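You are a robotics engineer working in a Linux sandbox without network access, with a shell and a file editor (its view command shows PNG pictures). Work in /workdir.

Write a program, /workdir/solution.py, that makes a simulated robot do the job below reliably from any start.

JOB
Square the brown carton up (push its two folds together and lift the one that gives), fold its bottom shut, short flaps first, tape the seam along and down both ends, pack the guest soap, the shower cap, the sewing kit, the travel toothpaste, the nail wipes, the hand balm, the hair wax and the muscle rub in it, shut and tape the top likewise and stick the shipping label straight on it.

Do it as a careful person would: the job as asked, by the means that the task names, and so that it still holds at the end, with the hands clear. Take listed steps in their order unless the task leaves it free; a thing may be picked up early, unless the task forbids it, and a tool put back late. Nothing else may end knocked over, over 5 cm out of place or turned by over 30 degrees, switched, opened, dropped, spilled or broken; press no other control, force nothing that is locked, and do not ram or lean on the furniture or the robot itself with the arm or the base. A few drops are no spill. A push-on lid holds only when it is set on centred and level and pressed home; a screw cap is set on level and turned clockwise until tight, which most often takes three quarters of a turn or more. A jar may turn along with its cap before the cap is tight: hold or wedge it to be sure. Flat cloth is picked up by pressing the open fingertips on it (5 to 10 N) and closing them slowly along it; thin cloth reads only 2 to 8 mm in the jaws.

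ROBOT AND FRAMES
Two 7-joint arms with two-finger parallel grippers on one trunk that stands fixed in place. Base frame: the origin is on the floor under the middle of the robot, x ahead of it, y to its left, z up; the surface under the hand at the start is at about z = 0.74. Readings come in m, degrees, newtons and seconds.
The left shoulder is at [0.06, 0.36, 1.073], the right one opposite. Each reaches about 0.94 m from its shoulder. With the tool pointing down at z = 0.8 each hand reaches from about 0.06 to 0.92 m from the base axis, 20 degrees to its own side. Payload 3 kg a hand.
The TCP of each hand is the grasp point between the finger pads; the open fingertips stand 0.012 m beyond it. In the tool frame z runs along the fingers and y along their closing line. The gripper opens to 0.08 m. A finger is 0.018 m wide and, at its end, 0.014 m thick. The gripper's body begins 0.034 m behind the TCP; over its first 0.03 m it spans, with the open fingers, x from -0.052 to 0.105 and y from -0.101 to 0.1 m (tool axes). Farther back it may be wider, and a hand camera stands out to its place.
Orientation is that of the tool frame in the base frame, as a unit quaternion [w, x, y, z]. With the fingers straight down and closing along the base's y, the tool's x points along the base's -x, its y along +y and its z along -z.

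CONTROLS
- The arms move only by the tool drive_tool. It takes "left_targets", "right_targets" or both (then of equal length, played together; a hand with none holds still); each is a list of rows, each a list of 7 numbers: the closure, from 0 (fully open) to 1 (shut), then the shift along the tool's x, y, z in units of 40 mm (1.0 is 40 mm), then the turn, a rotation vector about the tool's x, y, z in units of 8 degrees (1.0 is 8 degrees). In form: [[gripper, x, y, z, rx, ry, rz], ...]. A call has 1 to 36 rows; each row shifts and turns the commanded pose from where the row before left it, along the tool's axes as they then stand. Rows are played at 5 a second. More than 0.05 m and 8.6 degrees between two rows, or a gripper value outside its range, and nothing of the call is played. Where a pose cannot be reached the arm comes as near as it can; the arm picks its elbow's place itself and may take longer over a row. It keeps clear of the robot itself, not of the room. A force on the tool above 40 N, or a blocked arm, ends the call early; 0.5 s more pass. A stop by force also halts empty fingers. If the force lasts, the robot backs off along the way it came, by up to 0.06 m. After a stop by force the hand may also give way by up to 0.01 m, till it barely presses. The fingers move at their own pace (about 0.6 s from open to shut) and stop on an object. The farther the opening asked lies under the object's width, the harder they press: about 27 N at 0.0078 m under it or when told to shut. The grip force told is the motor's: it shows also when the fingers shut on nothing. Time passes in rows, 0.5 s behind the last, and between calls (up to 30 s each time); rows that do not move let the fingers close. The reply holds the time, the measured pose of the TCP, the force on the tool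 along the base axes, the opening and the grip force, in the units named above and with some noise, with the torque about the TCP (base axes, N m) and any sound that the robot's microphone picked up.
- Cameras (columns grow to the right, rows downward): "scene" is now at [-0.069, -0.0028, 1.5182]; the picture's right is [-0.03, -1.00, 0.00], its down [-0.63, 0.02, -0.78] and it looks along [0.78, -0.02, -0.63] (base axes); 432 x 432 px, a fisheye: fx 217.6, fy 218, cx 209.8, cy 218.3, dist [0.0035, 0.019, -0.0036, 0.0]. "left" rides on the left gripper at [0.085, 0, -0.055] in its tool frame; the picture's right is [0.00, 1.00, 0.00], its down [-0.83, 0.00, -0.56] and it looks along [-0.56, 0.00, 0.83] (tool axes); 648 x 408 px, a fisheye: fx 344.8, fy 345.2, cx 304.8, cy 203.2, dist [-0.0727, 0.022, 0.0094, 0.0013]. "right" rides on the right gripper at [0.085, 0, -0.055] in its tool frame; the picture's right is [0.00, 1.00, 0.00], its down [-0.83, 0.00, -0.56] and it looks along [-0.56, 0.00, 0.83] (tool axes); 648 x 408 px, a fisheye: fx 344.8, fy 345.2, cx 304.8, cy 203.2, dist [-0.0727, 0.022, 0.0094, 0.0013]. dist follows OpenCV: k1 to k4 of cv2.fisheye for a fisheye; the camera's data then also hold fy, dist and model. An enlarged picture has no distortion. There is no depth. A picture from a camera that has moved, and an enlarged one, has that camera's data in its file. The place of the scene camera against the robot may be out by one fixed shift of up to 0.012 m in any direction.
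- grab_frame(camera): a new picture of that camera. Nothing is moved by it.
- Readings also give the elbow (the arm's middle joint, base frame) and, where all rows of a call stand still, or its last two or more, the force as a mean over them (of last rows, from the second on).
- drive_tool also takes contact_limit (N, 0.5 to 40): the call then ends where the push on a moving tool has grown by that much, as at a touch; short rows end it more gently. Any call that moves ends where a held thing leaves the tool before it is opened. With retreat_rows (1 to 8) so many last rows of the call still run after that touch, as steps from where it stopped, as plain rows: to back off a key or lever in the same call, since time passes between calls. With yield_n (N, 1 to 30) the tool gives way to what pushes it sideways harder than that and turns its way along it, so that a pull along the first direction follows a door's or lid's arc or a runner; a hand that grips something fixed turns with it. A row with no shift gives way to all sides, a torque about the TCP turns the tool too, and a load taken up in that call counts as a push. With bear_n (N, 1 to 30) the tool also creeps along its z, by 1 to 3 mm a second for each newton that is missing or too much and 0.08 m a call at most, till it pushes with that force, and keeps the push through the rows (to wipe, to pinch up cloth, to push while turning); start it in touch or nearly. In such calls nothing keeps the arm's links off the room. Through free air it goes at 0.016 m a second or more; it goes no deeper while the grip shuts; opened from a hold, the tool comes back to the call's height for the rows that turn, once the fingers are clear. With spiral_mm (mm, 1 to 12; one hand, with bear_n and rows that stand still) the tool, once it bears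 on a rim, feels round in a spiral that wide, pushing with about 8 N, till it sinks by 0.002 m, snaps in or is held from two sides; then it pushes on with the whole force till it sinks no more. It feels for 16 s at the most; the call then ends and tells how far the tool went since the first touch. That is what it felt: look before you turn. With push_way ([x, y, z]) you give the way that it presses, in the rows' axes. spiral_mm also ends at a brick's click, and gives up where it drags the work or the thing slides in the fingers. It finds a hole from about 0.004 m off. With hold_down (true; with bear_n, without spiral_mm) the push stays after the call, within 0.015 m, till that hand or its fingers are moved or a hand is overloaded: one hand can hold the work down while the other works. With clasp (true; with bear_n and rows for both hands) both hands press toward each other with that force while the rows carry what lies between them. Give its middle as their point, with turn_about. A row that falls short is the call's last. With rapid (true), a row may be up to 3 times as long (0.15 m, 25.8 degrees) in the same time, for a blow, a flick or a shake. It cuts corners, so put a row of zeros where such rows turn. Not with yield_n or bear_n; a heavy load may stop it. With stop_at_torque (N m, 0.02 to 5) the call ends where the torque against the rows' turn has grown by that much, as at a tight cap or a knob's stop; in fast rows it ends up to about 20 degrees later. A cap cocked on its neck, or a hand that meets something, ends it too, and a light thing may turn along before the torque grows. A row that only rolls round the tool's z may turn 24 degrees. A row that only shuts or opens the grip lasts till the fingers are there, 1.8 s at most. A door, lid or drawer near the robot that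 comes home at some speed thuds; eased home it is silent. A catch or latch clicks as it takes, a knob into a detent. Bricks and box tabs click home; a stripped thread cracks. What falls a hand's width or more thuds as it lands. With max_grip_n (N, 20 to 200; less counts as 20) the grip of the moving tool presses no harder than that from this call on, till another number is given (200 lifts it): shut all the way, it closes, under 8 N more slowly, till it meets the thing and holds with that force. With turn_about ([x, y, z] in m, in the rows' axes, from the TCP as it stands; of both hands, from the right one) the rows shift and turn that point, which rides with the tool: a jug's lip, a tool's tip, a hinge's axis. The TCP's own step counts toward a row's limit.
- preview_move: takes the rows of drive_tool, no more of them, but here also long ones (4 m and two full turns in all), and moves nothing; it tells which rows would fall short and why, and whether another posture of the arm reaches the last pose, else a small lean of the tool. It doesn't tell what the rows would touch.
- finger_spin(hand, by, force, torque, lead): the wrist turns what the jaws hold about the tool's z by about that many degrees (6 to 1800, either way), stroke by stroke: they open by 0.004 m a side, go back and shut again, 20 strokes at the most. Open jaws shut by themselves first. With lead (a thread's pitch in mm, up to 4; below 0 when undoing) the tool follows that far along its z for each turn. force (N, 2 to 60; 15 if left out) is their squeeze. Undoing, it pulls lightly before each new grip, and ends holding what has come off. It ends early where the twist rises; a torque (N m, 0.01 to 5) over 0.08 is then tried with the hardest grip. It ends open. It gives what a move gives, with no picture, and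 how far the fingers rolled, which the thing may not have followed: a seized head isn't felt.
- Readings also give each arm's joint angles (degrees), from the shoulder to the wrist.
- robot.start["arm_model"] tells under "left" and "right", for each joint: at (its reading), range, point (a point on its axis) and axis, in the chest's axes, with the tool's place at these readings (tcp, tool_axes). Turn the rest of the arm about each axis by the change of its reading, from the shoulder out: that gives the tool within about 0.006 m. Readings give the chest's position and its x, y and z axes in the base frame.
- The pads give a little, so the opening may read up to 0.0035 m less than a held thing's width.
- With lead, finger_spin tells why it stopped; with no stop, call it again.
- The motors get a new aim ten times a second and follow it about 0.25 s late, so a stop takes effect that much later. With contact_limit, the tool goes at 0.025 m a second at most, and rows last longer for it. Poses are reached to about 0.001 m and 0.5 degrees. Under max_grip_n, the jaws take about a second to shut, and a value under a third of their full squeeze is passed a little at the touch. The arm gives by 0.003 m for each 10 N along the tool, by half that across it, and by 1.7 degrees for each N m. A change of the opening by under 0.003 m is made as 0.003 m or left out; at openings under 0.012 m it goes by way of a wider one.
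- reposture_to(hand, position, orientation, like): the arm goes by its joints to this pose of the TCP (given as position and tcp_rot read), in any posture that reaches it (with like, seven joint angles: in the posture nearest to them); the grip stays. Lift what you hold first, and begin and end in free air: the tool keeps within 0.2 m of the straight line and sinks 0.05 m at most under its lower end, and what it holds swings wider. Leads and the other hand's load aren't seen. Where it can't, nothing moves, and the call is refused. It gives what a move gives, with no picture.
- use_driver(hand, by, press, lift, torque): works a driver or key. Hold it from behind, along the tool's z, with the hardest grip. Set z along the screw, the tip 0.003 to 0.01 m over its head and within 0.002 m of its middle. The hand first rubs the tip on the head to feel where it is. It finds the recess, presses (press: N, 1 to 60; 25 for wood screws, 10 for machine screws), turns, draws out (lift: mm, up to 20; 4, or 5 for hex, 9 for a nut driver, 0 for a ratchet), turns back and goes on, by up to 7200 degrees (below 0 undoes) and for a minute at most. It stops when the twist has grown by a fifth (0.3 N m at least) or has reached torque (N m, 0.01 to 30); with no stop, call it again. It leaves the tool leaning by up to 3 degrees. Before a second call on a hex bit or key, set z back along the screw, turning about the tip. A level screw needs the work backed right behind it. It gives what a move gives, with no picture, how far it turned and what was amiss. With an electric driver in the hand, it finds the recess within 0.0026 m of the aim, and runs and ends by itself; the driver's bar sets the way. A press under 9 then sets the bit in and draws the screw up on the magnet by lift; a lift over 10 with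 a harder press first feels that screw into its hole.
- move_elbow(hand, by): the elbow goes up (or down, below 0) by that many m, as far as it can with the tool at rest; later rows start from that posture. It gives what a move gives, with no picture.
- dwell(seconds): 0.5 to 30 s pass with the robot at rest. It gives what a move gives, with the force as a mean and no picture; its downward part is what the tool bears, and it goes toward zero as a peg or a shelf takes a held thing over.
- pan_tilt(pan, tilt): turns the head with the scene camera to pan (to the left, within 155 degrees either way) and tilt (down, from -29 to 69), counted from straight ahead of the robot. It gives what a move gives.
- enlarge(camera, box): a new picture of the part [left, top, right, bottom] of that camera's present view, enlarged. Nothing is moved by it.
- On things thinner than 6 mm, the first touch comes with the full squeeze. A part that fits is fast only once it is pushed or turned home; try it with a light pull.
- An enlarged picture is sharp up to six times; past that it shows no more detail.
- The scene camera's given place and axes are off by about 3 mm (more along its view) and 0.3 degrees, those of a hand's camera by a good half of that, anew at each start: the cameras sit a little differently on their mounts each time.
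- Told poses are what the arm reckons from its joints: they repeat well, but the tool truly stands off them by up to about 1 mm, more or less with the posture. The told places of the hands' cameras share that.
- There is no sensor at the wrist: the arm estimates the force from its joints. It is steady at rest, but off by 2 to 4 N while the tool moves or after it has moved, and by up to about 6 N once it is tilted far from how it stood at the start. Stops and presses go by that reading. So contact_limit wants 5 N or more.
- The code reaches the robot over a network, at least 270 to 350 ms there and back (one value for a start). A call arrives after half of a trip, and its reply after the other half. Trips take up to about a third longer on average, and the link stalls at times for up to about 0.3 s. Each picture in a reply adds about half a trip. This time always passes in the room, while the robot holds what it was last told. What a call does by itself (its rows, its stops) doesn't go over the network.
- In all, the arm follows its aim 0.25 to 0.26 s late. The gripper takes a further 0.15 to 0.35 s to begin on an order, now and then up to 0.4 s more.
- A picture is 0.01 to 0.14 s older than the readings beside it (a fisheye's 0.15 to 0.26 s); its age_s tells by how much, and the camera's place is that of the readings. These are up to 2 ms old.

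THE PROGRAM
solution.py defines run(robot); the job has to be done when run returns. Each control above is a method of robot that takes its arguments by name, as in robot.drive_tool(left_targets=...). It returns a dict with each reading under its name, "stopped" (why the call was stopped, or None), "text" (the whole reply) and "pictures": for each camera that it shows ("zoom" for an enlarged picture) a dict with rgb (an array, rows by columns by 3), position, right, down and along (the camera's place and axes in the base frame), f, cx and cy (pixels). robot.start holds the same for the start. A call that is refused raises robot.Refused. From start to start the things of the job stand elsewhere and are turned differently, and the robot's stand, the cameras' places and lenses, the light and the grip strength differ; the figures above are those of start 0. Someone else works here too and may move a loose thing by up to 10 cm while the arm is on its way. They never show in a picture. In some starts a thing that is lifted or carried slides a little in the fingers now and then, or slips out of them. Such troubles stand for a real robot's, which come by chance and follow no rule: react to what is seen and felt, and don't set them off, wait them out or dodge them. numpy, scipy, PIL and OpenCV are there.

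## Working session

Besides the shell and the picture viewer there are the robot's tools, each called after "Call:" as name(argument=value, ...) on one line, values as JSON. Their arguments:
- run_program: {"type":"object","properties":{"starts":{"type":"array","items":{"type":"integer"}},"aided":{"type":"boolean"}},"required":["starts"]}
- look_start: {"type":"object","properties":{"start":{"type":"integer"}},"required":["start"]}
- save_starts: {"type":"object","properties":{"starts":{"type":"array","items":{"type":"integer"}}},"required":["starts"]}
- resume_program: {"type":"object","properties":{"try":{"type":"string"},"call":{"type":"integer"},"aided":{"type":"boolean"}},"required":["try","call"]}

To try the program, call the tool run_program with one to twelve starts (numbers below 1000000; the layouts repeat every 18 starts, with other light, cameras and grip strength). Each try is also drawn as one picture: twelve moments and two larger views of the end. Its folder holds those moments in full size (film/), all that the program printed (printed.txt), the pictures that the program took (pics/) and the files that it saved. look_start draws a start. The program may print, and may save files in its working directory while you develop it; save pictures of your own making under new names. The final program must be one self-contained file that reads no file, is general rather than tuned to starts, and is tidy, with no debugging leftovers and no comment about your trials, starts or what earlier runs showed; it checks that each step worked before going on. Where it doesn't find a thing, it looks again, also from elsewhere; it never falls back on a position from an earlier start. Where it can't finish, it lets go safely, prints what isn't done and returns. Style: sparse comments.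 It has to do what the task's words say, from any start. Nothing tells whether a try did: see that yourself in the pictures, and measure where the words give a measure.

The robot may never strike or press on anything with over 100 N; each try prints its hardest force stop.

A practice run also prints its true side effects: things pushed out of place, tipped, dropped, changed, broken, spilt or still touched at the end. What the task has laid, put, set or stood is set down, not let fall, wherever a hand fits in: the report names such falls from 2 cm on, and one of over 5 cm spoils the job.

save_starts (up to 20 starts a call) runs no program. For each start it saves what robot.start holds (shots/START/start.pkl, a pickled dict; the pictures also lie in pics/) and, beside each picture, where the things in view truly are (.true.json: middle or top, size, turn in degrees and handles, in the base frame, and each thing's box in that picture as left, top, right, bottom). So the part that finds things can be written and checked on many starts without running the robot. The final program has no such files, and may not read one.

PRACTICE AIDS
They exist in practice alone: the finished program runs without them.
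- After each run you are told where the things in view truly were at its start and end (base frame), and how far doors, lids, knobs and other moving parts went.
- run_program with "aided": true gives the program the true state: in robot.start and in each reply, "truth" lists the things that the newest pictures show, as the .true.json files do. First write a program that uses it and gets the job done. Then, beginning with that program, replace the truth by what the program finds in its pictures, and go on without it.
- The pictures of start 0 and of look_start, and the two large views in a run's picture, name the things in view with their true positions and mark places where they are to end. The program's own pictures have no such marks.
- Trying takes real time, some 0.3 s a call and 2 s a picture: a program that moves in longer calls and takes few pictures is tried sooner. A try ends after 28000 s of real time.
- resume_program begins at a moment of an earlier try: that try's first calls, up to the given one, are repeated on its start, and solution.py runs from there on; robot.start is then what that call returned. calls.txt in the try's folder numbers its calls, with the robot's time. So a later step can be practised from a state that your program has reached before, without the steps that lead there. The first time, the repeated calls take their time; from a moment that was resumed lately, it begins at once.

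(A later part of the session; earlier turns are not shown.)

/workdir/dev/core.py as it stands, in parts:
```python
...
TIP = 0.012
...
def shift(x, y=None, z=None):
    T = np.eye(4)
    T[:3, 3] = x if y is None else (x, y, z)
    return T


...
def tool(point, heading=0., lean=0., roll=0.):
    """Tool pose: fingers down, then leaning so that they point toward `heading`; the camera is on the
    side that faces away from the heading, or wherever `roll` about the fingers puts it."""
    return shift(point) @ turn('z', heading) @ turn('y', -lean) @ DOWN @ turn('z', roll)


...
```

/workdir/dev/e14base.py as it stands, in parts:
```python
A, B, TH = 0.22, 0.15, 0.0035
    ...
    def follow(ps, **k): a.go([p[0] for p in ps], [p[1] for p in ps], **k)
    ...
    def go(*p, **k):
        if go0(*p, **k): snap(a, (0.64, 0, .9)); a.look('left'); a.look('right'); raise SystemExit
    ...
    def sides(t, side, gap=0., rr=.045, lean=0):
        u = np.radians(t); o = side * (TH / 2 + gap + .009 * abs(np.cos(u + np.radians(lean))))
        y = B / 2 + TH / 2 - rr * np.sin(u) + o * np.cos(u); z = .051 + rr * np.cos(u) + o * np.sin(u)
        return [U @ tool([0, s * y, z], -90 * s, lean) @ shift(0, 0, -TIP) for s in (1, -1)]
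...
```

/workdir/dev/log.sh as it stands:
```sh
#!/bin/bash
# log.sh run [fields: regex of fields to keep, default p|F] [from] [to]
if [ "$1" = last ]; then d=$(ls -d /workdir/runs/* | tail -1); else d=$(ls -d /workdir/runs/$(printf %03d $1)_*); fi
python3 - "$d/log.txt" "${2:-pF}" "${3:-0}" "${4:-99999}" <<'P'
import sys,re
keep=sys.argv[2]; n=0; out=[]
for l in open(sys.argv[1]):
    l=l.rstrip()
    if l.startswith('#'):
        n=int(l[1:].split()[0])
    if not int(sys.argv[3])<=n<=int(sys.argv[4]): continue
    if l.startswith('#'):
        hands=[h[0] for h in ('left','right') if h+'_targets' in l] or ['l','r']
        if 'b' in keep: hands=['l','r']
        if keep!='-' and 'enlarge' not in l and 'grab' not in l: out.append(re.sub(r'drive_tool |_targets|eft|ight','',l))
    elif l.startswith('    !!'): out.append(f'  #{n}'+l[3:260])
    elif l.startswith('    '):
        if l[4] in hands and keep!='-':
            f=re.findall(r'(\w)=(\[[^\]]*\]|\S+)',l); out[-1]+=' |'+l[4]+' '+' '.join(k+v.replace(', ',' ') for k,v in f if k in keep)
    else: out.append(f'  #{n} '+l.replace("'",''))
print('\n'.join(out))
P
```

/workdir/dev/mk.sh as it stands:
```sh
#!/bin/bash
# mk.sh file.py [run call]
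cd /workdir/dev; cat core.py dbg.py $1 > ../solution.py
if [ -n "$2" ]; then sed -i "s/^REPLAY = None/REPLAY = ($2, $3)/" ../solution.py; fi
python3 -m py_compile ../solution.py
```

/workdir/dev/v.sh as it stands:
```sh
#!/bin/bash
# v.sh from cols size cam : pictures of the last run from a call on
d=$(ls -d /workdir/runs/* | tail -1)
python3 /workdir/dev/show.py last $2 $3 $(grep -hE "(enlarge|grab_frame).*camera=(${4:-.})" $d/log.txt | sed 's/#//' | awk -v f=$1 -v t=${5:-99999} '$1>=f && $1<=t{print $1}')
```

View /tmp/a.png

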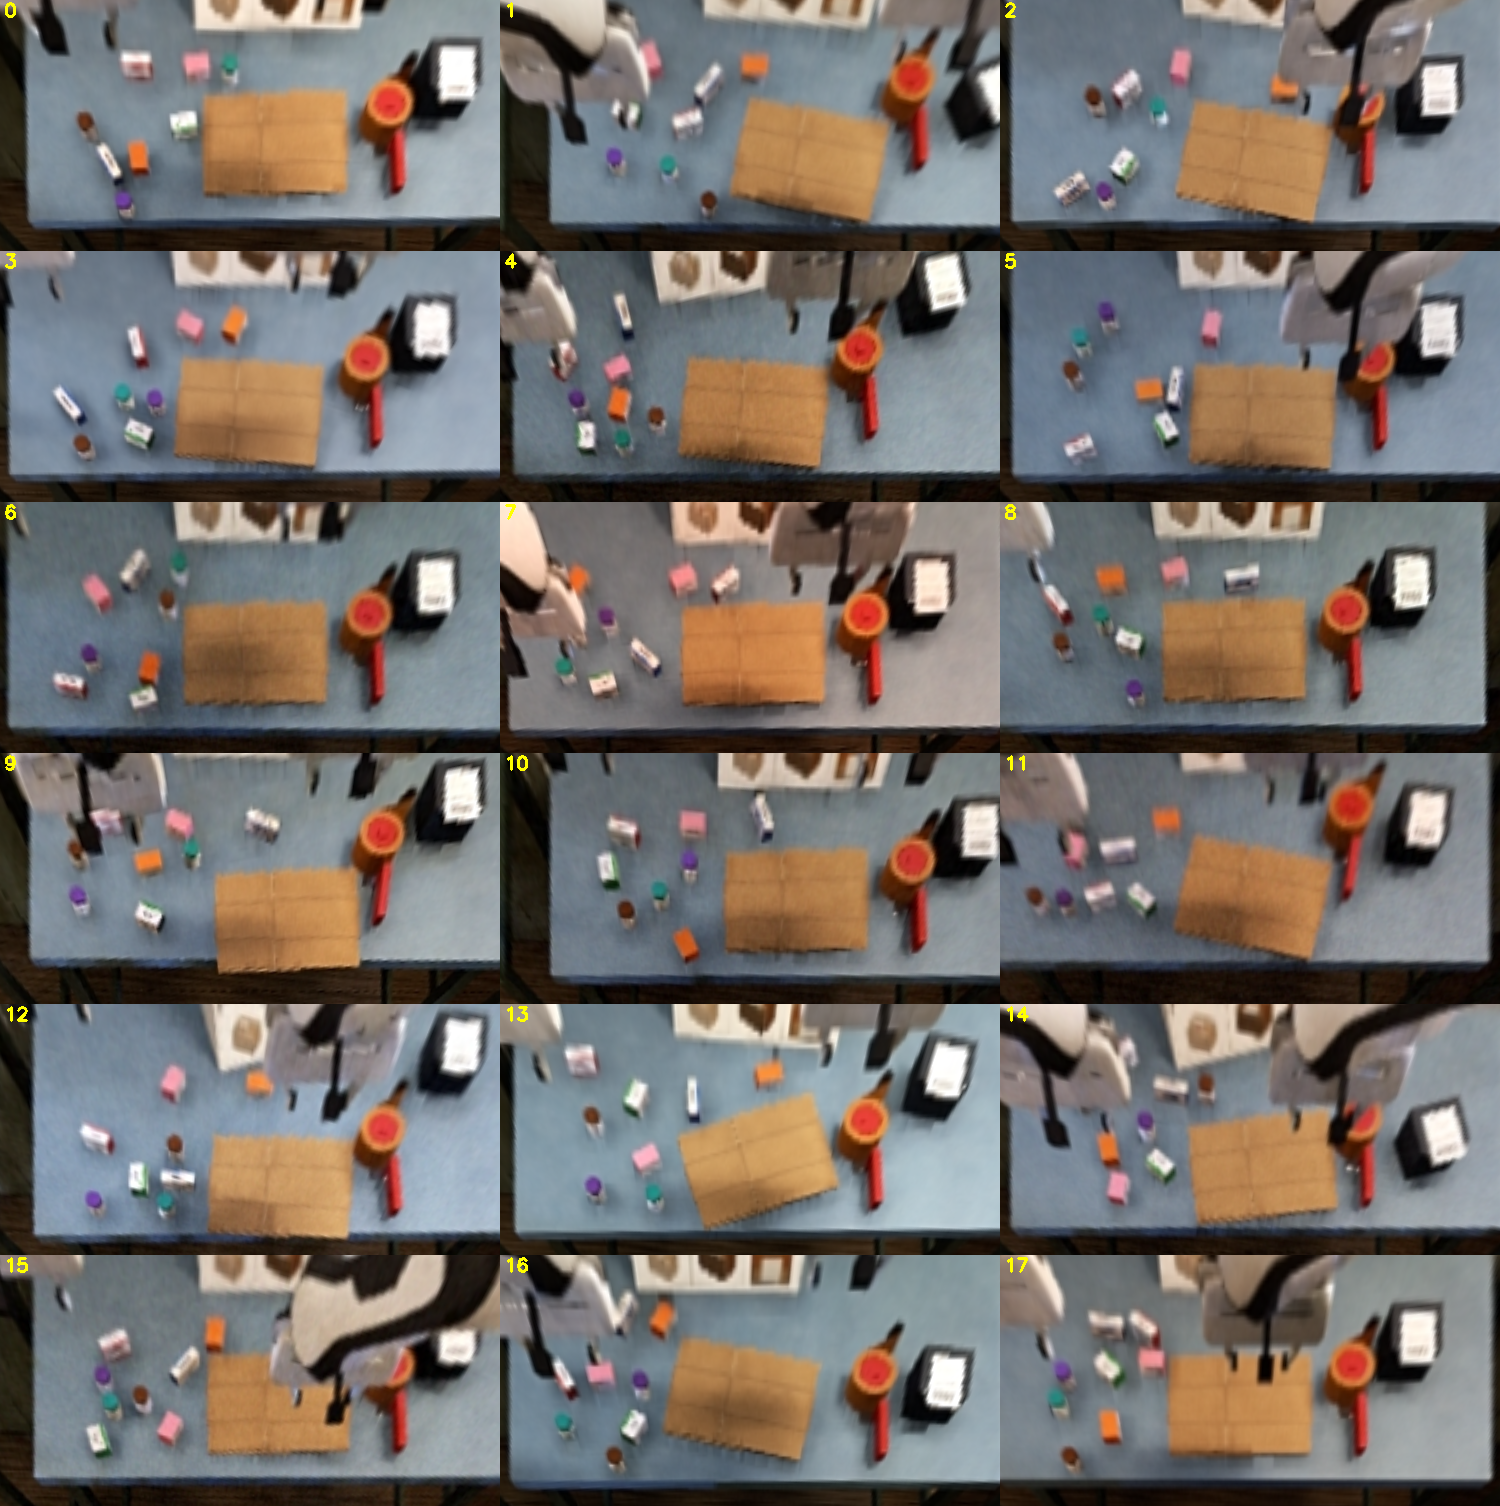

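```bash
cd /workdir/dev
python3 - <<'E'
s=open('e14base.py').read()
s+='''    def long_in(t, lean, gap=0., rr=.05):
        # t<0: finger's side on the flap's edge
        u = np.radians(t); l = np.radians(lean)
        if t >= -lean: return sides(t, 1, gap, rr, lean)
    def push(t, s, gap=0.):
        lean = 30; u = np.radians(t); l = np.radians(lean)
        if t > -lean: return sides(t, 1, gap, .05, lean)[0 if s > 0 else 1]
        y = B / 2 + TH / 2 - .075 * np.sin(u) + TH / 2 + gap; z = .051 + .075 * np.cos(u)
        return U @ tool([0, s * y, z], -90 * s, lean) @ shift(0.009, 0, .025 - TIP)
    def short2(t, gap=0., rr=.04):
        u = np.radians(t); o = TH / 2 + gap
        x = A / 2 + TH / 2 - rr * np.sin(u) + o * np.cos(u); z = .047 + rr * np.cos(u) + o * np.sin(u)
        return [U @ tool([-x - .053, 0, z], 90, -20) @ shift(0, 0, -TIP), U @ tool([x + .013, 0, z], -90, -20) @ shift(0, 0, -TIP)]
    a.go(*up(sides(0, -1, .016, .045, 15), .06), open_left=.06, open_right=.06); a.go(*sides(0, -1, .016, .045, 15), speed=.1); sn()
    for top in (-90, -125, -145):
        follow([sides(t, -1, .01 * (t > -10), .045, 15) for t in np.linspace(0 if top == -90 else -40, top, 9)], speed=.06, rest=2); sn()
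        follow([sides(t, -1, 0, .045, 15) for t in np.linspace(top, -30, 7)], speed=.1); sn()
    a.go(*up(sides(-30, -1, .0, .045, 15), .08))
'''
open('e16base.py','w').write(s)
s+='''    a.go(*[shift(0, s * .05, .07) @ p for s, p in zip((1, -1), short2(0, .012))], open_left=.08, open_right=0)
    a.go(*up(short2(0, .012), .06)); a.go(*short2(0, .012), speed=.1); sn()
    follow([short2(t) for t in np.linspace(0, 128, 9)], speed=.06, rest=2); sn()
    follow([short2(t) for t in np.linspace(128, 40, 7)], speed=.1); a.go(*up(short2(40), .07)); sn()
    both = lambda z: U @ tool([0, .04, .049 + z], -90, 0) @ shift(0, 0, -TIP)
    a.go(both(.07), shift(0, -.02, .08) @ push(-75, -1, .02), open_left=.08, open_right=.06)
    a.go(both(.03), push(-75, -1, .02), speed=.1); a.go(both(0), speed=.03, rest=2); sn()
    for lo, hi in ((-75, -40), (-40, 0), (0, 20), (20, 50), (50, 90)):
        a.go(right=[push(t, -1) for t in np.linspace(lo, hi, 5)], speed=.05, rest=2); sn()
    a.go([both(.1), shift(0, .02, .08) @ push(-75, 1, .02)], open_left=.06); a.go(push(-75, 1, .02), speed=.1); sn()
    a.go([push(t, 1) for t in np.linspace(-75, 90, 18)], speed=.06, rest=2); sn()
    follow([[push(t, 1), push(t, -1)] for t in np.linspace(80, 20, 5)], speed=.08); sn()
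'''
open('e16.py','w').write(s)
E
./mk.sh e16.py 31 140
```

```text
(no output)
```

Call:
resume_program(try="031_start35", call=140, aided=true)

```text
start 35: the program ran to its end; ended at 342 s after 43 calls; force stops 1, the hardest at 53 N; side effects: parcel left top is still touched; parcel back top is still touched; picture: runs/034_start35/film.png
truly, at the start (base frame, m): brown carton middle [0.705, 0.035, 0.742], turned -90.0 degrees; guest soap middle [0.786, 0.293, 0.753], turned 46.0 degrees; brown carton inside top [0.66, 0.035, 0.818], turned -90.0 degrees; shower cap middle [0.806, 0.185, 0.752], turned -95.0 degrees; sewing kit middle [0.642, 0.292, 0.751], turned -176.0 degrees; travel toothpaste middle [0.894, 0.299, 0.753], turned -99.0 degrees; nail wipes middle [0.886, 0.202, 0.755], turned 52.0 degrees; hand balm middle [0.763, 0.405, 0.758], turned -5.0 degrees; hair wax middle [0.552, 0.387, 0.758], turned 160.0 degrees; muscle rub middle [0.693, 0.42, 0.758], turned 9.0 degrees; shipping label middle [0.795, -0.455, 0.815], turned -90.0 degrees; brown carton back wall middle [0.705, -0.115, 0.751], turned to 178.0 degrees (shut 90.0, open 0.0); brown carton back bottom flap middle [0.616, -0.115, 0.751], turned to 0.0 degrees (shut 90.0, open 0.0); brown carton back top flap middle [0.794, -0.115, 0.751], turned to 0.0 degrees (shut 90.0, open 0.0); red tape gun middle [0.719, -0.321, 0.769], turned 2.0 degrees; brown carton front bottom flap middle [0.616, 0.035, 0.742], turned to 0.0 degrees (shut 90.0, open 0.0)
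truly, at the end (base frame, m): brown carton middle [0.648, 0.188, 0.792], turned 0.0 degrees; guest soap middle [0.786, 0.293, 0.753], turned 46.0 degrees; brown carton inside top [0.647, 0.111, 0.749], turned 0.0 degrees; sewing kit middle [0.642, 0.292, 0.751], turned -176.0 degrees; travel toothpaste middle [0.894, 0.299, 0.753], turned -99.0 degrees; nail wipes middle [0.886, 0.202, 0.755], turned 52.0 degrees; hand balm middle [0.763, 0.405, 0.758], turned -5.0 degrees; hair wax middle [0.552, 0.387, 0.758], turned 160.0 degrees; muscle rub middle [0.693, 0.42, 0.758], turned 9.0 degrees; shipping label middle [0.795, -0.455, 0.815], turned -90.0 degrees; brown carton back top flap middle [0.653, 0.008, 0.872], turned to -45.7 degrees (shut 90.0, open 0.0); brown carton back wall middle [0.653, 0.034, 0.794], turned to 92.5 degrees (shut 90.0, open 0.0); brown carton right top flap middle [0.724, 0.11, 0.84], turned to 90.5 degrees (shut 90.0, open 0.0); brown carton left top flap middle [0.576, 0.113, 0.845], turned to 82.5 degrees (shut 90.0, open 0.0); brown carton back bottom flap middle [0.654, 0.072, 0.743], turned to 89.9 degrees (shut 90.0, open 0.0); brown carton right wall middle [0.762, 0.111, 0.793], turned to 87.5 degrees (shut 90.0, open 0.0)
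truly, parts that move: brown carton back wall turns from 90 (shut) to 0 (open) degrees: 178 at the start, 92.5 to 178 on the way, 92.5 at the end; brown carton back bottom flap turns from 90 (shut) to 0 (open) degrees: 0 at the start, 0 to 90 on the way, 89.9 at the end; brown carton back top flap turns from 90 (shut) to 0 (open) degrees: 0 at the start, -143.6 to 0.8 on the way, -45.7 at the end; brown carton front bottom flap turns from 90 (shut) to 0 (open) degrees: 0 at the start, 0 to 90.2 on the way, 90.2 at the end; brown carton front top flap turns from 90 (shut) to 0 (open) degrees: 0.7 at the start, -145.4 to 0.7 on the way, -78.4 at the end; brown carton left top flap turns from 90 (shut) to 0 (open) degrees: 0.4 at the start, 0.4 to 137 on the way, 82.5 at the end; brown carton left wall turns from 90 (shut) to 0 (open) degrees: 87.5 at the start, 87.5 to 87.5 on the way, 87.5 at the end; brown carton right top flap turns from 90 (shut) to 0 (open) degrees: 0 at the start, 0 to 167 on the way, 90.5 at the end
```

```bash
cd /workdir; dev/log.sh last Fb 141 | sed -E 's/(left|right|back) wall: [0-9.]+,? ?//g; s/(left|right|back|front) B: [0-9.]+,? ?//g; s/carton: //'; dev/v.sh 141 7 220
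```

```text
#141 t=275.2 l=12 r=12 |l F[0.3 2.1 -0.4] |r F[-1.4 -0.1 -0.8]
#142 t=277.1 l=4 r=4 |l F[-0.6 2.8 -1.1] |r F[0.1 1.0 -0.2]
  #143 >> {front T: 0.7, back T: 0.8, right T: 0.0, left T: 0.4, } {([0.648, 0.083, 0.792], -1.0, 90)}
#144 t=280.6 l=10 r=10 |l F[-0.9 -0.4 5.2] |r F[-0.2 4.6 5.5]
  #145 >> {back T: -87.0, front T: -87.8, right T: 0.0} {([0.648, 0.084, 0.792], -1.0, 90)}
#146 t=282.6 l=3 r=3 |l F[-1.4 3.6 -1.3] |r F[0.0 -0.5 0.7]
  #147 >> {back T: -45.4, front T: -45.8, right T: 0.0, left T: 0.4, } {([0.648, 0.084, 0.792], -1.0, 90)}
#148 t=285.9 l=9 r=9 |l F[-3.2 1.6 8.4] |r F[-1.6 -0.1 7.9]
  #149 >> {back T: -121.3, front T: -123.7, } {([0.647, 0.084, 0.792], -1.0, 90)}
#150 t=288.6 l=5 r=5 |l F[0.6 3.9 -0.3] |r F[-1.7 0.0 -0.5]
  #151 >> {back T: -65.3, front T: -66.6, right T: 0.0, left T: 0.4, } {([0.647, 0.084, 0.792], -1.0, 90)}
#152 t=292.0 l=10 r=10 |l F[0.4 4.0 6.9] |r F[-0.8 -1.8 7.4]
  #153 >> {back T: -143.6, front T: -145.4, } {([0.647, 0.084, 0.792], -1.0, 90)}
#154 t=294.4 l=5 r=5 |l F[-0.4 4.2 -0.5] |r F[-2.0 -0.9 0.0]
  #155 >> {back T: -78.0, front T: -78.9, right T: 0.0, left T: 0.4, } {([0.647, 0.084, 0.792], -1.0, 90)}
#156 t=296.5 l=3 r=3 |l F[-0.9 2.0 -0.1] |r F[-0.9 -0.7 -1.1]
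#157 t=302.0 l=23 r=23 |l F[1.0 2.2 -1.3] |r F[-2.1 0.6 2.1]
#158 t=303.4 l=2 r=2 |l F[-0.9 2.0 1.3] |r F[0.8 0.0 1.3]
#159 t=305.8 l=4 r=4 |l F[-0.1 2.1 -0.7] |r F[0.5 -0.5 0.9]
  #160 >> {right T: 0.0, left T: 1.5, } {([0.65, 0.084, 0.792], -1.0, 90)}
#161 t=309.5 l=11 r=11 |l F[1.9 1.4 5.5] |r F[-5.8 -0.5 6.3]
  #162 >> {right T: 166.9, left T: 137.0, } {([0.648, 0.084, 0.792], 0.0, 90)}
#163 t=311.7 l=4 r=4 |l F[0.0 1.9 -0.1] |r F[0.4 0.4 0.6]
#164 t=313.2 l=2 r=2 |l F[-2.3 1.5 -1.1] |r F[0.3 -0.3 0.4]
  #165 >> {right T: 90.7, left T: 74.2, back T: -77.7, front T: -78.6} {([0.647, 0.084, 0.792], 1.0, 90)}
#166 t=320.1 l=23 r=23 |l F[-0.7 2.4 0.8] |r F[1.4 1.3 0.7]
#167 t=322.0 l=5 r=5 |l F[-1.0 1.9 2.7] |r F[-1.7 -0.4 0.0]
#168 t=324.5 l=8 |l F[-1.0 4.4 2.7] |r F[-1.4 -0.3 -0.2]
  #169 >> {back T: -77.7, front T: -78.6, right T: 90.6, left T: 90.1, } {([0.647, 0.084, 0.792], 1.0, 90)}
#170 t=327.9 r=10 |l F[-0.3 4.7 3.5] |r F[-0.1 -1.0 0.5]
  #171 >> {back T: -45.2, right T: 91.3, left T: 90.8, front T: -78.5, } {([0.647, 0.091, 0.792], 0.0, 89)}
#172 t=330.8 r=7 |l F[-0.6 4.4 3.7] |r F[-0.9 -1.9 -0.9]
  #173 >> {back T: -34.3, right T: 98.2, left T: 97.0, front T: -78.5, } {([0.648, 0.098, 0.792], 0.0, 83)}
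#174 t=333.1 r=4 |l F[-0.6 4.2 3.8] |r F[-1.0 -6.0 2.2]
  #175 >> {back T: -35.1, right T: 103.9, left T: 102.5, front T: -78.4} {([0.648, 0.103, 0.791], -1.0, 78)}
#176 t=335.7 r=6 |l F[-1.0 3.5 3.6] |r F[-1.8 -3.9 0.7]
  #177 >> {back T: -28.9, right T: 100.0, left T: 99.1, } {([0.648, 0.138, 0.792], -1.0, 85)}
#178 t=338.4 r=6 |l F[1.2 4.2 -7.0] |r F[-2.6 -4.5 12.1]
  #179 >> {back T: -40.4, right T: 95.4, left T: 94.4, } {([0.649, 0.172, 0.793], -1.0, 90)}
#180 t=340.3 l=7 |l F[-2.0 2.4 1.4] |r F[-0.7 -0.1 1.5]
  #180 !! stopped in row 3 (left hand): the force on the tool passed its limit at 53 N (the readings are from after the stop) (hand on the other arm); the commanded pose is now the measured one
  #181 >> {back T: -45.7, right T: 90.6, left T: 82.7, } {([0.648, 0.188, 0.792], 0.0, 89)}
19
```

View /tmp/a.png

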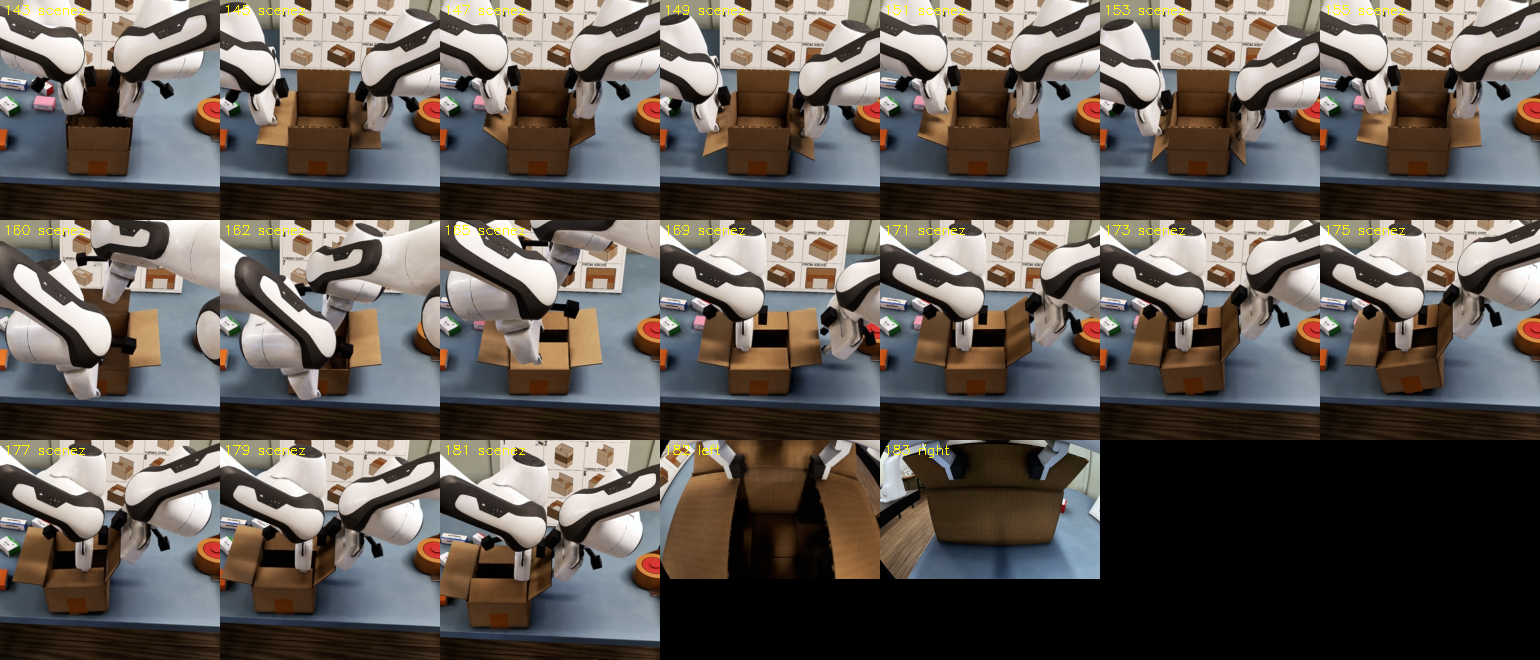

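```bash
cd /workdir/dev
python3 - <<'E'
s=open('e16base.py').read()
s+='''    def short3(t, gap=0., rr=.05):
        u = np.radians(t); out = []
        for s, w, off in ((-1, .013, .0465), (1, .026, 0)):
            o = TH / 2 + gap + w / 2 * abs(np.cos(u)) + .003 * np.sin(u)
            x = A / 2 + TH / 2 - rr * np.sin(u) + o * np.cos(u); z = .047 + rr * np.cos(u) + o * np.sin(u)
            out.append(U @ tool([s * (x + off), 0, z], -90 * s, -20) @ shift(0, 0, -TIP))
        return out
    def edge(t, s, gap, lean=20):
        u = np.radians(t); rr = .075 + gap
        return U @ tool([0, s * (B / 2 + TH / 2 - rr * np.sin(u)), .051 + rr * np.cos(u) + TH / 2 * np.sin(u)], -90 * s, lean) @ shift(0, 0, -TIP)
    a.go(*[shift(0, s * .05, .07) @ p for s, p in zip((1, -1), short3(0, .012))], open_left=.08, open_right=0)
    a.go(*up(short3(0, .012), .06)); a.go(*short3(0, .012), speed=.1)
    follow([short3(t) for t in np.linspace(0, 127, 9)], speed=.06, rest=2); sn()
    follow([short3(t) for t in np.linspace(127, 40, 7)], speed=.1); a.go(*up(short3(40), .07)); sn()
    a.go(*[shift(0, s * .02, .08) @ push(-78, s, .02) for s in (1, -1)], open_left=.06, open_right=.06)
    a.go(*[push(-78, s, .015) for s in (1, -1)], speed=.1)
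    follow([[push(t, s) for s in (1, -1)] for t in np.linspace(-78, 3, 10)], speed=.06, rest=2); sn()
    follow([[push(t, s) for s in (1, -1)] for t in np.linspace(0, -60, 5)], speed=.1, rest=1); sn()
'''
open('e17.py','w').write(s)
E
./mk.sh e17.py 34 156
```

```text
(no output)
```

Call:
resume_program(try="034_start35", call=156, aided=true)

```text
start 35: the program ran to its end; ended at 329 s after 14 calls; force stops 0; side effects: none; picture: runs/035_start35/film.png
truly, at the start (base frame, m): brown carton middle [0.705, 0.035, 0.742], turned -90.0 degrees; guest soap middle [0.786, 0.293, 0.753], turned 46.0 degrees; brown carton inside top [0.66, 0.035, 0.818], turned -90.0 degrees; shower cap middle [0.806, 0.185, 0.752], turned -95.0 degrees; sewing kit middle [0.642, 0.292, 0.751], turned -176.0 degrees; travel toothpaste middle [0.894, 0.299, 0.753], turned -99.0 degrees; nail wipes middle [0.886, 0.202, 0.755], turned 52.0 degrees; hand balm middle [0.763, 0.405, 0.758], turned -5.0 degrees; hair wax middle [0.552, 0.387, 0.758], turned 160.0 degrees; muscle rub middle [0.693, 0.42, 0.758], turned 9.0 degrees; shipping label middle [0.795, -0.455, 0.815], turned -90.0 degrees; brown carton back wall middle [0.705, -0.115, 0.751], turned to 178.0 degrees (shut 90.0, open 0.0); brown carton back bottom flap middle [0.616, -0.115, 0.751], turned to 0.0 degrees (shut 90.0, open 0.0); brown carton back top flap middle [0.794, -0.115, 0.751], turned to 0.0 degrees (shut 90.0, open 0.0); red tape gun middle [0.719, -0.321, 0.769], turned 2.0 degrees; brown carton front bottom flap middle [0.616, 0.035, 0.742], turned to 0.0 degrees (shut 90.0, open 0.0)
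truly, at the end (base frame, m): brown carton middle [0.654, 0.087, 0.792], turned -1.0 degrees; guest soap middle [0.786, 0.293, 0.753], turned 46.0 degrees; shower cap middle [0.806, 0.185, 0.752], turned -95.0 degrees; sewing kit middle [0.642, 0.292, 0.751], turned -176.0 degrees; travel toothpaste middle [0.894, 0.299, 0.753], turned -99.0 degrees; nail wipes middle [0.886, 0.202, 0.755], turned 52.0 degrees; hand balm middle [0.763, 0.405, 0.758], turned -5.0 degrees; hair wax middle [0.552, 0.387, 0.758], turned 160.0 degrees; muscle rub middle [0.693, 0.42, 0.758], turned 9.0 degrees; shipping label middle [0.795, -0.455, 0.815], turned -90.0 degrees; brown carton front top flap middle [0.655, 0.114, 0.87], turned to -45.2 degrees (shut 90.0, open 0.0); brown carton back top flap middle [0.658, -0.091, 0.872], turned to -39.8 degrees (shut 90.0, open 0.0); brown carton back wall middle [0.658, -0.067, 0.792], turned to 92.5 degrees (shut 90.0, open 0.0); brown carton left top flap middle [0.58, 0.013, 0.854], turned to 67.5 degrees (shut 90.0, open 0.0); brown carton front bottom flap middle [0.654, 0.049, 0.742], turned to 90.2 degrees (shut 90.0, open 0.0); brown carton right top flap middle [0.734, 0.008, 0.856], turned to 63.9 degrees (shut 90.0, open 0.0)
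truly, parts that move: brown carton back wall turns from 90 (shut) to 0 (open) degrees: 178 at the start, 92.5 to 178 on the way, 92.5 at the end; brown carton back bottom flap turns from 90 (shut) to 0 (open) degrees: 0 at the start, 0 to 0 on the way, 0 at the end; brown carton back top flap turns from 90 (shut) to 0 (open) degrees: 0 at the start, -143.6 to 0.8 on the way, -39.8 at the end; brown carton front bottom flap turns from 90 (shut) to 0 (open) degrees: 0 at the start, 0 to 90.2 on the way, 90.2 at the end; brown carton front top flap turns from 90 (shut) to 0 (open) degrees: 0.7 at the start, -145.4 to 0.7 on the way, -45.2 at the end; brown carton left top flap turns from 90 (shut) to 0 (open) degrees: 0.4 at the start, 0.4 to 126.3 on the way, 67.5 at the end; brown carton left wall turns from 90 (shut) to 0 (open) degrees: 87.5 at the start, 87.5 to 87.5 on the way, 87.5 at the end; brown carton right top flap turns from 90 (shut) to 0 (open) degrees: 0 at the start, 0 to 119.8 on the way, 63.9 at the end
```

```bash
cd /workdir; cat > dev/l.sh <<'E'
#!/bin/bash
/workdir/dev/log.sh last ${2:-Fb} $1 | sed -E 's/(left|right|back) wall: [0-9.]+,? ?//g; s/(left|right|back|front) B: [0-9.]+,? ?//g; s/carton: //'
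E
chmod +x dev/l.sh; dev/l.sh 157; dev/v.sh 157 4 380
```

```text
#157 t=303.5 l=23 r=23 |l F[0.5 2.3 -0.5] |r F[-2.3 -0.5 0.3]
#158 t=304.8 l=2 r=2 |l F[-1.2 3.0 -1.2] |r F[-0.3 -1.2 1.0]
#159 t=306.5 l=4 r=4 |l F[0.1 3.3 0.7] |r F[0.6 -0.1 1.6]
#160 t=310.0 l=13 r=13 |l F[2.2 2.7 3.3] |r F[1.4 -1.3 6.0]
  #161 >> {right T: 119.8, left T: 126.3, } {([0.655, 0.083, 0.792], -1.0, 90)}
#162 t=312.6 l=5 r=5 |l F[-0.8 0.8 -0.9] |r F[0.2 -1.5 1.0]
#163 t=313.9 l=2 r=2 |l F[-0.7 3.5 -0.2] |r F[0.1 0.4 -0.2]
  #164 >> {right T: 64.5, left T: 68.1, back T: -77.6, front T: -78.6} {([0.654, 0.083, 0.792], -1.0, 90)}
#165 t=320.1 l=23 r=23 |l F[0.9 1.7 -0.7] |r F[0.2 0.0 0.9]
#166 t=322.0 l=5 r=5 |l F[-1.6 0.6 0.6] |r F[-1.7 -0.7 0.0]
#167 t=325.4 l=12 r=12 |l F[-0.3 13.7 -0.8] |r F[-3.5 -12.9 -0.8]
  #168 >> {front T: -20.2, back T: -19.4, left T: 67.7, right T: 64.2} {([0.656, 0.083, 0.848], -1.0, 90)}
#169 t=327.9 l=5 r=5 |l F[1.7 2.8 -0.8] |r F[0.2 -0.2 2.3]
  #170 >> {front T: -45.2, back T: -39.8, left T: 67.5, right T: 63.9} {([0.654, 0.087, 0.792], -1.0, 90)}
4
```

View /tmp/a.png

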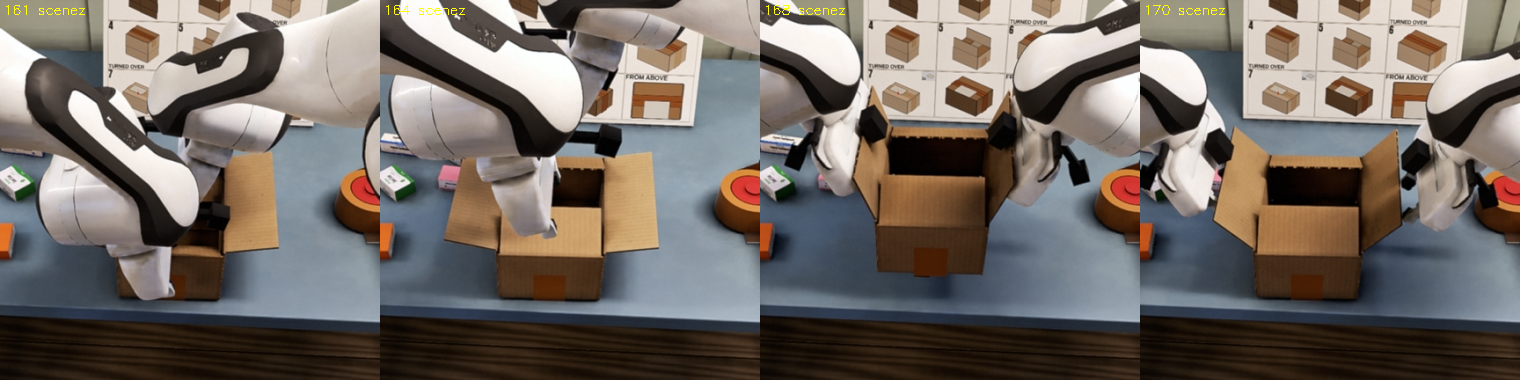

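```bash
cd /workdir; ls; ls dev
```

```text
__pycache__
dev
pics
runs
shots
solution.py
start0
base.py
core.py
dbg.py
e1.py
e10.py
e11.py
e12.py
e13.py
e14.py
e14base.py
e15.py
e16.py
e16base.py
e17.py
e2.py
e3.py
e4.py
e5.py
e6.py
e7.py
e8.py
e9.py
handview.py
kin.py
l.sh
log.sh
mk.sh
mont.py
ortho.py
rec.py
show.py
v.sh
```

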